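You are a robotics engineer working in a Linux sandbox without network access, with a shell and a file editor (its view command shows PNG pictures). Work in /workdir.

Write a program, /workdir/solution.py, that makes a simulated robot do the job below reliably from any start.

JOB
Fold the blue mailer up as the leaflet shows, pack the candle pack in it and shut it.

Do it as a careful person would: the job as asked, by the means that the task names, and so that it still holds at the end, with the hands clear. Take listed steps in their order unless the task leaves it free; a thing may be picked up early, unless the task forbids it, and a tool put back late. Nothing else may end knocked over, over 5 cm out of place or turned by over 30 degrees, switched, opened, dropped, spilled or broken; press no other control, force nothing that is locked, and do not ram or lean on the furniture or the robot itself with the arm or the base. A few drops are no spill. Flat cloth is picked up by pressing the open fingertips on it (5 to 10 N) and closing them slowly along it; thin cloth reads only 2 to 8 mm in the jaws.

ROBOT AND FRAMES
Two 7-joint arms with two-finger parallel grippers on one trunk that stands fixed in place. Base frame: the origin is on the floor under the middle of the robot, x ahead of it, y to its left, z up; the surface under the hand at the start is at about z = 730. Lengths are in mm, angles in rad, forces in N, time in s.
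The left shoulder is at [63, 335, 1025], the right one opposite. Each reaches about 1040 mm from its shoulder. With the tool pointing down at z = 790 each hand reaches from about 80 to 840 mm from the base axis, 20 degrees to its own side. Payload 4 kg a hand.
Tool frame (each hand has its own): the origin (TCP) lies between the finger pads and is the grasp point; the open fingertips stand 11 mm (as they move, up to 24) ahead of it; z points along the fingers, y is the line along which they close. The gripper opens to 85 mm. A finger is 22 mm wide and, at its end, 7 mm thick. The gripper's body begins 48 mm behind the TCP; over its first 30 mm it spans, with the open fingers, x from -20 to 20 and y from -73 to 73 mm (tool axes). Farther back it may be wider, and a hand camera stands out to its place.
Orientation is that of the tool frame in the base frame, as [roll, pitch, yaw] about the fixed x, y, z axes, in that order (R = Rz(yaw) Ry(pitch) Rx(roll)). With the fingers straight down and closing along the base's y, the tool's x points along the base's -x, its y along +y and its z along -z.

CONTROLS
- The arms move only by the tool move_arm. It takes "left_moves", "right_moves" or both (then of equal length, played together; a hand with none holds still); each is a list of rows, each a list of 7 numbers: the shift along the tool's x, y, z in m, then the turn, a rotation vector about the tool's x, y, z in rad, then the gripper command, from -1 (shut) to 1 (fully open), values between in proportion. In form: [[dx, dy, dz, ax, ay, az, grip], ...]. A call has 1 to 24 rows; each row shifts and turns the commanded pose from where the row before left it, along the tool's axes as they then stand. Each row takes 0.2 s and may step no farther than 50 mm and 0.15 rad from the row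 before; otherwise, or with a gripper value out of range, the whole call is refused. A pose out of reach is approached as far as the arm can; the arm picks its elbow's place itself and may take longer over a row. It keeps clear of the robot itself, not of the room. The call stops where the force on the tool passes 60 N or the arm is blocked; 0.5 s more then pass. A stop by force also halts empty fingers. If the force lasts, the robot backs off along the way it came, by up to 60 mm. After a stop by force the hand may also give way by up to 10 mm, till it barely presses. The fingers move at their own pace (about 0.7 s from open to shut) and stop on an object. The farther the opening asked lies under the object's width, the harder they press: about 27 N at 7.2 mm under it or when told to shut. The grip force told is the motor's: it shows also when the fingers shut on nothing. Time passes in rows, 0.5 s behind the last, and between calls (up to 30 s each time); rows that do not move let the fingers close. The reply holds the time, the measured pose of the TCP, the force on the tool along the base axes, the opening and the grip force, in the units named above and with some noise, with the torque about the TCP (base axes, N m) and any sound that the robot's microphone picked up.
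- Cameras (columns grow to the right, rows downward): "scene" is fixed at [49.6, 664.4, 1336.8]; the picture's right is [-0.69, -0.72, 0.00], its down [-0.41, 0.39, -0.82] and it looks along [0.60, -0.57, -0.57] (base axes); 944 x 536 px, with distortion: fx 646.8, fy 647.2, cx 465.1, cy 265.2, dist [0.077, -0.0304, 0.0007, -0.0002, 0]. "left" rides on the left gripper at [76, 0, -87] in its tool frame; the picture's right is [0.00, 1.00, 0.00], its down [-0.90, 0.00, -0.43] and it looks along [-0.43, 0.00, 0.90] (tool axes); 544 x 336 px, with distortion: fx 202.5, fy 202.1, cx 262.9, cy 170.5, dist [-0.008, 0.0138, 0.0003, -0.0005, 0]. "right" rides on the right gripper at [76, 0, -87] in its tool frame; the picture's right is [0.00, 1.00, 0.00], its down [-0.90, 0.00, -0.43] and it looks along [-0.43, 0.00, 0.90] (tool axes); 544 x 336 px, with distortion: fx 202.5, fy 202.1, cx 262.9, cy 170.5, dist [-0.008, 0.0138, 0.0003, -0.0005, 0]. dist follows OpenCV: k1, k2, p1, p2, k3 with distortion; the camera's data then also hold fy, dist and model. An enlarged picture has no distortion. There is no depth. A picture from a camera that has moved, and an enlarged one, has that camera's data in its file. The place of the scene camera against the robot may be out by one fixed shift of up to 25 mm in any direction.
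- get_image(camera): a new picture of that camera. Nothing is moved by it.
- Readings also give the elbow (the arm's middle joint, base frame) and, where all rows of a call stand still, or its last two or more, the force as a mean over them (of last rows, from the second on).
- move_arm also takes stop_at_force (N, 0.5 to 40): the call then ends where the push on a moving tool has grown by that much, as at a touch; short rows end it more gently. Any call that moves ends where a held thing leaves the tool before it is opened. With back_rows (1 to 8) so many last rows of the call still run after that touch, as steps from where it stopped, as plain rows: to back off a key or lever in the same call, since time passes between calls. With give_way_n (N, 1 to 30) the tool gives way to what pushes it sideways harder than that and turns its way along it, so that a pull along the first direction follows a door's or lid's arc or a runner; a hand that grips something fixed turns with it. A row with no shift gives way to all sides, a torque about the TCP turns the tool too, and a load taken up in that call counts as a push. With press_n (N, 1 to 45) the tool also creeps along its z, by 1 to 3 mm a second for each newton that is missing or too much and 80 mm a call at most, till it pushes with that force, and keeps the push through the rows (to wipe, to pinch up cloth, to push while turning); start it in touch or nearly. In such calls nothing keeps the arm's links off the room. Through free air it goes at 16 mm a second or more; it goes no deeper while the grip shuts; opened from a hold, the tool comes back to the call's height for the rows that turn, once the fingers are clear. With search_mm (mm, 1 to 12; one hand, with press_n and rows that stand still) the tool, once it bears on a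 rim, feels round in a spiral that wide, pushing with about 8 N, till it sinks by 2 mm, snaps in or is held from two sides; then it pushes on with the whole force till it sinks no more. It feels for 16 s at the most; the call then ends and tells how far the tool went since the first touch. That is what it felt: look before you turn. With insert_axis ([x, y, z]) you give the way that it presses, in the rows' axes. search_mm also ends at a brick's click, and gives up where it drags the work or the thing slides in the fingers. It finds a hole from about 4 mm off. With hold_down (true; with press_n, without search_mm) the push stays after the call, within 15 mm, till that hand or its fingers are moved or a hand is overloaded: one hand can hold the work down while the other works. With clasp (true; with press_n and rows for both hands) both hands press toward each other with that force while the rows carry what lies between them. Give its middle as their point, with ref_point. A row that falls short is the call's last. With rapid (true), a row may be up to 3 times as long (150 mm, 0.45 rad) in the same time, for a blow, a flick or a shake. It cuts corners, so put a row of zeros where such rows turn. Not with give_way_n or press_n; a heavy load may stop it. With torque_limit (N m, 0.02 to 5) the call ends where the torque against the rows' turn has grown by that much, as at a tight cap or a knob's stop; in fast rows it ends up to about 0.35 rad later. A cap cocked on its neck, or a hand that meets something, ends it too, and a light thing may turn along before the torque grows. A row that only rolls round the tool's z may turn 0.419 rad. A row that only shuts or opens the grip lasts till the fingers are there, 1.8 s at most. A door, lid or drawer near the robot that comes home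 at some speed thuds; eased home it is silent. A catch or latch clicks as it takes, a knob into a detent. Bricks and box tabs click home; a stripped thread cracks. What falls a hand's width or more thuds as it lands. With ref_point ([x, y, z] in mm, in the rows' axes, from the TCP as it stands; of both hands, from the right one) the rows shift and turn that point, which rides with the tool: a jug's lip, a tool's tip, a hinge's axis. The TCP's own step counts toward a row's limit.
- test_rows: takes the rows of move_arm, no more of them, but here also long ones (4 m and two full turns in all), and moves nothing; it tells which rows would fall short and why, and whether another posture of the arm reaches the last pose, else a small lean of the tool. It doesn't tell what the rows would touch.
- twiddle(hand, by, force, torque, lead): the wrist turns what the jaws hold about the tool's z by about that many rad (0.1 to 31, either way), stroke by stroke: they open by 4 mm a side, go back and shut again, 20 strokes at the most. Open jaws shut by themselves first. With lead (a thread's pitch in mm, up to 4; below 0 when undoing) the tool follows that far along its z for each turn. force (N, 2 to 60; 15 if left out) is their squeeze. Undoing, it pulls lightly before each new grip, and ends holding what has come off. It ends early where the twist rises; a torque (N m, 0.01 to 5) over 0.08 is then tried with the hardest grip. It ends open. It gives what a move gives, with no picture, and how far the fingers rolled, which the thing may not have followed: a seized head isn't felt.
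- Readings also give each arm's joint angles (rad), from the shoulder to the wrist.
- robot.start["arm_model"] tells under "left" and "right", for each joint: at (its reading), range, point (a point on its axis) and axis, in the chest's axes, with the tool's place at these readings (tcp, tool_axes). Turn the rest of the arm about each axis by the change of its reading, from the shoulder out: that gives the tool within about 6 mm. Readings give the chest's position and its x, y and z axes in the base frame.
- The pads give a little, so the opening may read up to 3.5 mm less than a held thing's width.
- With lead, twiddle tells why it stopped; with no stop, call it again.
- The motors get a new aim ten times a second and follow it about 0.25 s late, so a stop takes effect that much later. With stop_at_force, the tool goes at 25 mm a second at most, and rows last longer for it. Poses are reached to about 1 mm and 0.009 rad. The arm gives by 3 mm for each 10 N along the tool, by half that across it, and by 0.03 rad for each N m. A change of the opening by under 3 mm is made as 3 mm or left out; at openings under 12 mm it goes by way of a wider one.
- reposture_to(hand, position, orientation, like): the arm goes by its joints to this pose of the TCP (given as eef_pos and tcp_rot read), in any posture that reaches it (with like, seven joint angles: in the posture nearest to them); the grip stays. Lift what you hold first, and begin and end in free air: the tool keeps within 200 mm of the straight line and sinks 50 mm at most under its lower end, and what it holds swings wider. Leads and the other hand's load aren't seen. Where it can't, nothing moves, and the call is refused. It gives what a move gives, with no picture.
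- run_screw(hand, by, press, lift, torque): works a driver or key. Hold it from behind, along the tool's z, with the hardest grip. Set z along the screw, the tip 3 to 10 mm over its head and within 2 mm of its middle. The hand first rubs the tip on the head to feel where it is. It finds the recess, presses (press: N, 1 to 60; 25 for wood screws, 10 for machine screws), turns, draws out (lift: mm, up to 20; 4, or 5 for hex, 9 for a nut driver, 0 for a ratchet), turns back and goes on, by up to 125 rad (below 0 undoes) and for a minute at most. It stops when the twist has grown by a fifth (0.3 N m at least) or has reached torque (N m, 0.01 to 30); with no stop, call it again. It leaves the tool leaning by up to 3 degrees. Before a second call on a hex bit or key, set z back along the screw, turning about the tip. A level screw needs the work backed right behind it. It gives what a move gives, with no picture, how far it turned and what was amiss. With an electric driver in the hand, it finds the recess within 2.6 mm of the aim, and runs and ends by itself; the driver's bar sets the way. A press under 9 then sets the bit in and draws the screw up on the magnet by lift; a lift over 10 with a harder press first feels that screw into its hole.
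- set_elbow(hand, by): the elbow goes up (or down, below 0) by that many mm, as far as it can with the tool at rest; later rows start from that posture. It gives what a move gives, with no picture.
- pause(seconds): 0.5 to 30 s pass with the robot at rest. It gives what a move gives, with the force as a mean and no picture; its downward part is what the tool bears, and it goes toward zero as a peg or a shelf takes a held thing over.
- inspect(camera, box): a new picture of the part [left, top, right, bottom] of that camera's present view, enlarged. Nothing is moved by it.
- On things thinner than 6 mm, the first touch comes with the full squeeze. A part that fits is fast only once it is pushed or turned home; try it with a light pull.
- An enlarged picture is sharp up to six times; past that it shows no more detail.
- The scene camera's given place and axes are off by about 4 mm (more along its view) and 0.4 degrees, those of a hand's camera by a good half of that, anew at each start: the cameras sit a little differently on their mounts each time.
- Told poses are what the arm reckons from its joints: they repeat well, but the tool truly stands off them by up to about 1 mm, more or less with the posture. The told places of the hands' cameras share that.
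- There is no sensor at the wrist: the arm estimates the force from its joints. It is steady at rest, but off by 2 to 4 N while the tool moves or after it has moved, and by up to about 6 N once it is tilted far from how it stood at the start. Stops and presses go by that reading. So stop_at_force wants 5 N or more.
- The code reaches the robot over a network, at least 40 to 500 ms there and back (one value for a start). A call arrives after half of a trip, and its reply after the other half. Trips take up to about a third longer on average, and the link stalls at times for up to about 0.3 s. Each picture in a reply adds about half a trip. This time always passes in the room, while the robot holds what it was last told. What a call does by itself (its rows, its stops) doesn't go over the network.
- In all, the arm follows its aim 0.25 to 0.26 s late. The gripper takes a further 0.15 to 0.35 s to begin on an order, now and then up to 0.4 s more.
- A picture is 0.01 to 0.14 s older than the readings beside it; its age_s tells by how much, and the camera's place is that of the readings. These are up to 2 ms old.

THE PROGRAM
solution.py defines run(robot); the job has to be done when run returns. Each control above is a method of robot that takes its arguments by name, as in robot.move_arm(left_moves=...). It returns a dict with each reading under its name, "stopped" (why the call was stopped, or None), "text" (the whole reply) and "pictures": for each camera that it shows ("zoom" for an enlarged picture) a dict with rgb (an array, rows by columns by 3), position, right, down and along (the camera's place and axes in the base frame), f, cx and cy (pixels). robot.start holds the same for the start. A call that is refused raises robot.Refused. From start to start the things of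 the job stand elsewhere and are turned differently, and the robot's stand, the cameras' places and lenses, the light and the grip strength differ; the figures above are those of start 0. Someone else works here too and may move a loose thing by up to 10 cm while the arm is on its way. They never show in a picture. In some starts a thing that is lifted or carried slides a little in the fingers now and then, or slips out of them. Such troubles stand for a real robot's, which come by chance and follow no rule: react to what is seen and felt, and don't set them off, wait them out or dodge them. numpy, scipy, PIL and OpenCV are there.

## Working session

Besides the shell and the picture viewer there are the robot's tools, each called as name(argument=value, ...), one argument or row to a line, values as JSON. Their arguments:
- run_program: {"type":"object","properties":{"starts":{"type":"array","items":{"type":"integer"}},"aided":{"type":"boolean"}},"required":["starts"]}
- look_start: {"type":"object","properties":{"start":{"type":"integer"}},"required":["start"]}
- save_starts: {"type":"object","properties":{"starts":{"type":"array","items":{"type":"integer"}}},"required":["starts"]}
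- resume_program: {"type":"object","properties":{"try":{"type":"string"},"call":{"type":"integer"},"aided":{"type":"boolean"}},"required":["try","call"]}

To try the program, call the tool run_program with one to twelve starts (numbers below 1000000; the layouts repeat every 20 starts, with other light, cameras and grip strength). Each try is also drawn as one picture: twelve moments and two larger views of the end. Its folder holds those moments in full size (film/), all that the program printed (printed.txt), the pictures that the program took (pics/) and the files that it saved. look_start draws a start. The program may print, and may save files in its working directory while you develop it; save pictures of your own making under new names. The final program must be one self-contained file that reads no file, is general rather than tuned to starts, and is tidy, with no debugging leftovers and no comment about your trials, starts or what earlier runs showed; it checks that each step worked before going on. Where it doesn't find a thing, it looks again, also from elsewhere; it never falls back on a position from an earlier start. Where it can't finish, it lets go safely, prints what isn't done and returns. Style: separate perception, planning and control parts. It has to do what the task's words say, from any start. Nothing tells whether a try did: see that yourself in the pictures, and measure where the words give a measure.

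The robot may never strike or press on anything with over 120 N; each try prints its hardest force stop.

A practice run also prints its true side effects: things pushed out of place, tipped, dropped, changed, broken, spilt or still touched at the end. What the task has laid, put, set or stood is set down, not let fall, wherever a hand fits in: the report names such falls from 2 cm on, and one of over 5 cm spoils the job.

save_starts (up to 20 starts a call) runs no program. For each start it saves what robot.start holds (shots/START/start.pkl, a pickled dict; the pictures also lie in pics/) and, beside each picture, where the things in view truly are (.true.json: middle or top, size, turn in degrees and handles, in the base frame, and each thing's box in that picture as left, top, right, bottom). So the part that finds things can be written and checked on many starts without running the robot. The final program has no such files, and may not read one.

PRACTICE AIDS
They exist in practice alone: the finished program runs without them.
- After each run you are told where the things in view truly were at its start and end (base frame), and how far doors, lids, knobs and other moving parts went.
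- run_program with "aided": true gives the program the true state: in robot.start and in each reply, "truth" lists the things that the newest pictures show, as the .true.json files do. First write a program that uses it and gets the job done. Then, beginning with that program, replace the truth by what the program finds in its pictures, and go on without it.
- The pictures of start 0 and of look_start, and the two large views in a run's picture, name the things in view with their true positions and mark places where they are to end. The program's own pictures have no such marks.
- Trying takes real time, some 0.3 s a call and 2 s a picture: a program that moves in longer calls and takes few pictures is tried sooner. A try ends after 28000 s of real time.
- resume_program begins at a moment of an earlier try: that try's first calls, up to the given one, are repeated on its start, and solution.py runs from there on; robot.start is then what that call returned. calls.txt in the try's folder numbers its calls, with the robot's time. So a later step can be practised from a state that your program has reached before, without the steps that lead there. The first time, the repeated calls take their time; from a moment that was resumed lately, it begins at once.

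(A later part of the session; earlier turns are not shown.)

```bash
cd /workdir && ls && ls src dev runs | head -120
```

```text
dev
old
pics
runs
shots
solution.py
src
start0
dev:
ctl.py
dbg.py
e1.py
e2.py
e3.py
e4.py
e5.py
e6.py
e7.py
fake.py
kin.py
kinrun.py
last.sh
layouts.pkl
lib.py
m1.py
m2.py
m3.py
m3_ok.py
mk.sh
model.py
off.py
ov.py
place.py
reach.py
scan.py
sheet.py
smoke.py
true_eyes.py

runs:
002_start0
003_start11
004_start4
005_start4
006_start15
006_start4
006_start5
008_start124
008_start24
008_start4
008_start44
008_start64
008_start84
009_start4
009_start44
009_start84
010_start4
010_start44
010_start84
011_start4
011_start44
011_start84
012_start44
013_start44
014_start44
015_start44
016_start44
016_start84
017_start4
018_start4
019_start4
020_start4
021_start4
022_start4
023_start4
024_start4
025_start4
026_start4
027_start4
028_start4
029_start4
030_start4
031_start4
032_start4
033_start4
034_start4
035_start4
036_start4
037_start4
038_start4
039_start4
040_start4
041_start4
042_start200
042_start201
042_start202
042_start203
042_start207
042_start208
042_start212
042_start214
042_start218
042_start219
043_start200
043_start201
043_start202
043_start203
043_start207
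043_start212
043_start218
043_start219

src:
1_geometry.py
3_planning.py
4_control.py
5_job.py
```

```bash
cd /workdir && cat src/1_geometry.py && cat src/3_planning.py
```

```text
"""Folds the blue mailer, packs the candle pack in it and shuts the lid.

Mailer frame: origin under the middle of the base, X to the right, Y toward the lid, Z up; mm and degrees.
A hand's waypoints use u, the distance along X toward that hand's own side, so one path serves both hands.
"""
import re
from collections import namedtuple
from functools import partial

import cv2
import numpy as np
from scipy.spatial.transform import Rotation

# ================================================================ geometry

TABLE = 730.0
X, Y, Z = np.eye(3)
HANDS = ('left', 'right')
SIGN = {'left': -1, 'right': 1}
OTHER = {'left': 'right', 'right': 'left'}
OPEN = 85.0
CARD = 3.0
PACK = np.array([150.0, 55.0, 36.0])


def vec(*values):
    return np.array(values, float)


def cos_sin(deg):
    return np.cos(np.radians(deg)), np.sin(np.radians(deg))


def ray(deg):
    return vec(*cos_sin(deg))


def rot(axis, deg):
    return Rotation.from_rotvec(np.radians(deg) * np.asarray(axis, float)).as_matrix()


def wrap(deg):
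    return (deg + 180) % 360 - 180


def tool_axes(turn):
    """Axes of a tool given as (azimuth of its camera side, lean of its wrist along x, along y)."""
    lean = Rotation.from_rotvec(np.radians([-turn[2], turn[1], 0])).as_matrix()
    return lean @ rot(Z, turn[0] - 180) @ np.diag([-1.0, 1, -1])


def tool_turn(axes, near):
    """Inverse of tool_axes, with the azimuth closest to near."""
    normal = np.cross(-Z, axes[:, 2])
    size = np.linalg.norm(normal)
    lean = normal / max(size, 1e-9) * np.arctan2(size, -axes[2, 2])
    x = Rotation.from_rotvec(-lean).apply(axes[:, 0])
    azimuth = np.degrees(np.arctan2(x[1], x[0]))
    return vec(near + wrap(azimuth - near), np.degrees(lean[1]), -np.degrees(lean[0]))


def tip_ahead(opening):
    """How far the fingertips stand ahead of the TCP."""
    return np.sqrt(57.5 ** 2 - (opening / 2 - 5.7) ** 2) - 33


# A hand in the base frame: the point between its fingertips, its turn (see tool_axes) and its opening.
Pose = namedtuple('Pose', 'tip turn opening')
# A hand in a thing's frame: its camera faces `azimuth` and its wrist leans by `lean` toward `toward`
# (0 outward, 90 along Y, 180 inward, 270 against Y).
Way = namedtuple('Way', 'u y z azimuth lean toward opening', defaults=(0, 0, 0))


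class Frame(namedtuple('Frame', 'x y yaw')):
    """A place on the table."""

    def world(self, points):
        return np.asarray(points, float) @ rot(Z, self.yaw).T + vec(self.x, self.y, TABLE)

    def local(self, points):
        return (np.asarray(points, float) - vec(self.x, self.y, TABLE)) @ rot(Z, self.yaw)

    def pose(self, hand, way):
        azimuth, toward = way.azimuth, way.toward
        if hand == 'left':
            azimuth, toward = 180 - azimuth, 180 - toward
        return Pose(self.world((SIGN[hand] * way.u, way.y, way.z)),
                    vec(azimuth + self.yaw, *(way.lean * ray(toward + self.yaw))), way.opening)

    def gap(self, other):
        """How far a point 100 mm from the origin moves at most between the two places."""
        return np.hypot(self.x - other.x, self.y - other.y) + 100 * np.radians(abs(wrap(self.yaw - other.yaw)))


# A part of the blank: the part it hangs on, a point of its hinge, the way it reaches from there, its flat outline.
Panel = namedtuple('Panel', 'parent hinge outward outline')


def blank_panels():
    def across(half):
        return np.array(half + [(-x, y) for x, y in half[::-1]], float)

    def along(half):
        return half + [(x, -y) for x, y in half[::-1]]

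    panels = {
        'base': Panel(None, vec(0, 0, 0), X, across([(95.6, -56.5), (95.6, 56.5)])),
        'front': Panel('base', vec(0, -56.5, 0), -Y, across([(93, -111), (93, -56.5)])),
        'back': Panel('base', vec(0, 56.5, 0), Y, across([(93, 56.5), (93, 111.6)])),
        'lid': Panel('back', vec(0, 111.6, 0), Y, across([(88, 111.6), (88, 221.2)])),
        'flap': Panel('lid', vec(0, 221.2, 0), Y, across([(82.5, 221.2), (82.5, 255), (66, 271)]))}
    ear = [(92.4, 59.5), (145.5, 59.5), (145.5, 95), (121, 108), (92.4, 110)]
    wing = [(84.6, 116), (88, 116), (108, 126), (125, 143), (135, 163), (135, 201), (88, 217), (84.6, 217)]
    for side, sign in SIGN.items():
        for name, parent, outline in (
                ('front ear', 'front', [(x, -y) for x, y in ear]), ('back ear', 'back', ear), ('wing', 'lid', wing),
                ('outer', 'base', along([(95.6, 57), (151, 57)])),
                ('top', f'{side} outer', along([(151, 53.5), (157.6, 53.5)])),
                ('inner', f'{side} top', along([(157.6, 53), (211.5, 51)]))):
            outline = np.array(outline) * (sign, 1)
            panels[f'{side} {name}'] = Panel(parent, vec(outline[0, 0], 0, 0), sign * X, outline)
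    return panels


PANELS = blank_panels()


def panel_poses(folds):
    """Rotation and shift that take each panel's middle plane from the flat blank to its folded place."""
    poses = {'base': (np.eye(3), CARD / 2 * Z)}
    for name, panel in PANELS.items():
        if panel.parent:
            turn, shift = poses[panel.parent]
            fold = rot(np.cross(panel.outward, Z), folds[name])
            poses[name] = turn @ fold, turn @ (panel.hinge - fold @ panel.hinge) + shift
    return poses


class Failed(Exception):
    """A step could not be brought to its end."""


# ================================================================ planning: places on the table

def pack_clearance(places, pack, zones):
    """Least gap between the pack and zones (half width, from Y, to Y) of a mailer at each of the places."""
    rim = np.array([(x, y, 0) for x in np.linspace(-.5, .5, 13) for y in (-.5, 0, .5)]) * PACK
    dx, dy = np.moveaxis(pack.world(rim)[:, :2] - places[..., None, :2], -1, 0)
    c, s = cos_sin(places[..., 2:])
    u, y = abs(dx * c + dy * s), dy * c - dx * s
    return np.min([np.hypot(np.maximum(u - half, 0), y - np.clip(y, low, high)) for half, low, high in zones], (0, -1))


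def grid(*axes):
    return np.stack(np.meshgrid(*axes), -1).reshape(-1, len(axes)).astype(float)


def folding_place(home, span, pack):
    """A place in easy reach of both arms, at or left of the blank's own spot, with room for the fingers."""
    places = grid(np.arange(400, 531, 10), home.y + np.arange(0, 161, 10), np.arange(-110, -69, 5))
    x, y, yaw = places.T
    room = pack_clearance(places, pack, ((215, -57, 57), (238, -14, 14), (160, -111, 105)))
    lack = np.maximum(15 - room, 0) + np.maximum(span[0] + 140 - x, 0) + np.maximum(x + 200 - span[1], 0)
    cost = ((x - 490 + np.maximum(y - 150, 0) / 2) / 30) ** 2 + ((y - home.y) / 70) ** 2 + ((y - 60) / 100) ** 2 + ((yaw + 90) / 10) ** 2
    return Frame(*places[np.argmin(cost + 10 * lack)])


def sliding_route(start, goal, span, pack):
    """Places through which the blank slides from start to goal without brushing the pack."""
    start, goal = np.array(start), np.array(goal)
    zones = (215, -57, 57), (146, -111, 125)
    detours = grid(np.arange(-60, 61, 20), np.arange(0, 121, 20), np.linspace(-.5, .5, 5) * (goal - start)[2])
    middles = (start + goal) / 2 + detours
    routes = np.concatenate([np.linspace(start, middles, 9, axis=1), np.linspace(middles, goal, 9, axis=1)], 1)
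    wanted = min(10, pack_clearance(start, pack, zones))
    c, s = np.abs(cos_sin(routes[..., 2]))
    lack = np.maximum(wanted - pack_clearance(routes, pack, zones), 0)
    lack += np.maximum(routes[..., 0] + 215 * c + 57 * s + 5 - span[1], 0)
    best = routes[np.argmin(np.linalg.norm(detours, axis=1) + 20 * lack.sum(1))]
    return [Frame(*place) for place in best[2::3]]


def closing_place(home, span):
    """A place far enough out for both wrists to follow the lid toward the robot."""
    y = np.clip(home.y - 90, 10, 85)
    return Frame(min(545 + 0.3 * abs(y - 10), span[1] - 115), y, -90)


# ================================================================ planning: hand poses

VIEW = Way(210, -30, 190, 180, 30, 0)
RIGHT_SHOULDER = vec(63, -335, 1025)
BACK_HINGE = vec(0, 56.5, CARD / 2)
SIDE_HINGE = vec(95.6, CARD / 2)
LID_HINGE = vec(0, 57.5, 56.6)


def axes_of(way):
    return tool_axes((way.azimuth, *(way.lean * ray(way.toward))))


def aligned(tip, wrist, camera, opening, near):
    """The hand with its wrist and its camera lying from the fingertips in the given directions."""
    azimuth, *lean = tool_turn(np.column_stack([camera, np.cross(camera, wrist), -wrist]), near)
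    return Way(*tip, azimuth, np.hypot(*lean), np.degrees(np.arctan2(lean[1], lean[0])), opening)


def drawn_back(way, by):
    return Way(*(vec(*way[:3]) - by * axes_of(way)[:, 2]), *way[3:])


def lowered(way, by):
    return way._replace(z=way.z - by)


def turned(way, pivot, turn):
    axes = turn @ axes_of(way)
    return aligned(pivot + turn @ (vec(*way[:3]) - pivot), -axes[:, 2], axes[:, 0], way.opening, way.azimuth)


def pad_at(point, out, azimuth, lean, tilt, opening):
    """The hand with the lower edge of one pad at a point. That pad is the one toward `out`; the wrist leans
    that way by `lean` and toward the camera by `tilt`."""
    camera = vec(*ray(azimuth), 0)
    (cl, sl), (ct, st) = cos_sin(lean), cos_sin(tilt)
    across, up = out * cl - Z * sl, out * sl + Z * cl
    tip = vec(*point) - across * opening / 2 + up * 11 * abs(st)
    return aligned(tip, up * ct + camera * st, camera * ct - up * st, opening, azimuth)


def tip_at(point, normal, azimuth, lean, toward):
    """The shut hand with its fingertips touching a face at a point."""
    way = Way(0, 0, 0, azimuth, lean, toward)
    slope = np.abs(normal @ axes_of(way))
    return Way(*(point + normal * (11 * slope[0] + 7.5 * slope[1])), *way[3:])


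def edge_lift(hinge, length, bite):
    """Three paths of (distance from the middle, height) for a pad that raises a flat panel: down and against its
    cut edge; up by friction, just enough to break the crease; under the sprung edge and on to upright."""
    def arc(steps):
        return [(hinge + length * ray(a)[0] - into, max(length * ray(a)[1] - under, 0)) for a, into, under in steps]

    edge = hinge + length
    press = [(edge + 7, 14), (edge + 5, 1), (edge + 3, -1.5), (edge - bite, -1.5)]
    crack = arc([(a, bite + 2.5, .6) for a in np.linspace(0, 35, 5)[1:]] + [(30, 0, 0)])
    crack += [(edge + 4, length * ray(23)[1]), (edge + 4, 1)]
    stand = arc(((12, 3.5, 10), (25, 3.5, 11), (40, 3.5, 11), (55, 2, 11), (70, 0, 13))) + [(hinge + 4, length - 16)]
    return press, crack, stand


def blank_hold(box):
    """The right hand's fingertips on the base, leaning the way that leaves its arm neither folded nor stretched."""
    def strain(way):
        pose = box.pose('right', way)
        return abs(np.linalg.norm(pose.tip - 330 * tool_axes(pose.turn)[:, 2] - RIGHT_SHOULDER) - 430)

    return min((Way(30, 25, -5, toward + 220, 38, toward) for toward in range(-110, -9, 10)), key=strain)


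def facing_robot(box, way):
    """The same grip with the left hand rolled half round, where the wrist could not turn to it otherwise."""
    return way._replace(azimuth=way.azimuth + 180) if box.yaw > -40 else way


def ear_pad(u, z):
    return pad_at((u, 80, z), X, 90, 3, 0, OPEN)


def ear_grip(wall, ear, slant, opening=0, off=0):
    """Pinches a back ear, with the wrist slanting toward the lid."""
    turn = rot(X, wall) @ rot(-Y, ear)
    c, s = cos_sin(slant)
    return aligned(BACK_HINGE + 92.4 * X + turn @ vec(21, 24, off), turn @ vec(c, s, 0), turn @ vec(-s, c, 0),
                   opening, 90 + wall)


def ear_swing(wall):
    """Swings the back wall by an ear, which unfolds as the wall rises, so that the wrist stays up."""
    return ear_grip(wall, np.interp(wall, (0, 55, 90, 130, 150), (60, 55, 20, -12, -29)), 38)


def front_pad(out, z, tilt=0):
    return pad_at((48, -out, z), -Y, 180, 3, tilt, OPEN)


def front_push(wall):
    c, s = cos_sin(wall)
    return pad_at((52, -56.5 - 42 * c - 1.5 * s, 1.5 + 42 * s - 1.5 * c), -Y, 180, 0, -25, 30)


def front_grip(opening=0, z=34):
    return pad_at((58, -56.5 - opening / 2, z), -Y, 180, 0, -28, opening)


def ear_push(end, ear):
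    """Fingertips on the outer face of the 'front' or 'back' ear."""
    if end == 'back':
        stages = (-35, -15, 5, 25, 45, 70, 90, 115, 145)
        wall, mirror = 84, vec(1, 1, 1)
        lean = np.interp(ear, stages, (45, 45, 45, 43, 42, 40, 36, 30, 30))
        toward = np.interp(ear, stages, (30, 25, 5, -20, -30, -40, -48, -60, -70))
    else:
        wall, mirror = 90, vec(1, -1, 1)
        lean, toward = 18, np.interp(ear, (-20, 90, 145), (-35, 0, 25))
    turn = rot(X, wall) @ rot(-Y, ear)
    point = BACK_HINGE + 92.4 * X + turn @ vec(38, 22, -CARD / 2)
    return tip_at(mirror * point, mirror * (turn @ -Z), 180, lean, toward)


def side_pad(u, z, lean, opening=40, tilt=8):
    """The hand across a side wall, with its outer pad at (u, z)."""
    return pad_at((u, 0, z), X, 270, lean, tilt, opening)


def inner_face(outer, total, reach):
    """A point on the inner wall, given the outer wall's angle and the sum of the side's three folds."""
    return SIDE_HINGE + 55.4 * ray(outer) + 6.6 * ray(outer + 8) + reach * ray(total) + CARD / 2 * ray(total - 90)


def side_scoop(angle):
    """The outer finger under the free edge of a side that is still straight."""
    return side_pad(*(SIDE_HINGE + 115.5 * ray(angle) + CARD / 2 * ray(angle - 90) - 17 * ray(60)), 30)


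def side_grip(outer, total, opening=0):
    middle = SIDE_HINGE + 55.4 * ray(outer) + 6.6 * ray((outer + total) / 2) + 34 * ray(total)
    return side_pad(*(middle + opening / 2 * ray(total - 90)), 90 - total, opening)


def side_crease(outer, total, lean=0):
    """The outer finger on the inner wall."""
    return side_pad(*inner_face(outer, total, 40), lean)


def side_push(outer, total, lean, reach=30):
    """The inner finger on the inner wall, while the outer finger stands behind the fold."""
    return side_pad(*(inner_face(outer, total, reach) + 43 * ray(-lean)), lean)


def over_base(y, z, opening=0):
    """Holds the pack over the base, leaning away from the open lid."""
    return Way(0, y, z, 180, 7, -90, opening)


def lid_axes(angle):
    return rot(X, 90 + angle)


def flap_point(lid, flap, u, reach, depth=0):
    return LID_HINGE + lid_axes(lid) @ vec(u, 109.6, 0) + lid_axes(lid + flap) @ vec(0, reach, depth)


def flap_grip(lid, flap, opening=0):
    turn = lid_axes(lid + flap)
    c, s = cos_sin(25)
    return aligned(flap_point(lid, flap, 45, 24), turn @ vec(s, c, 0), turn @ vec(-c, s, 0), opening, 180)


def wing_grip(lid, wing, opening=0):
    turn = lid_axes(lid) @ rot(-Y, wing)
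    c, s = cos_sin(8)
    tip = LID_HINGE + lid_axes(lid) @ vec(84.6, 0, 0) + turn @ vec(38, 72, 0)
    return aligned(tip, turn @ vec(s, c, 0), turn @ vec(-c, s, 0), opening, 180 - wing)


def astride(y, z, opening=70):
    """One pad at (y, z) before the tuck flap, the other finger over the lid."""
    return pad_at((8, y, z), -Y, 0, 0, 24, opening)


def flap_push(lid, flap):
    return astride(*flap_point(lid, flap, 0, 36, -CARD / 2)[1:])


def backstop(u, y, z):
    return Way(u, y, z, 270, 40, 23, 26)


def lid_push(lid, into=0):
    turn = lid_axes(lid)
    return tip_at(LID_HINGE + turn @ vec(55, 78, into - CARD / 2), turn @ -Z, 270, 28, 10)
```

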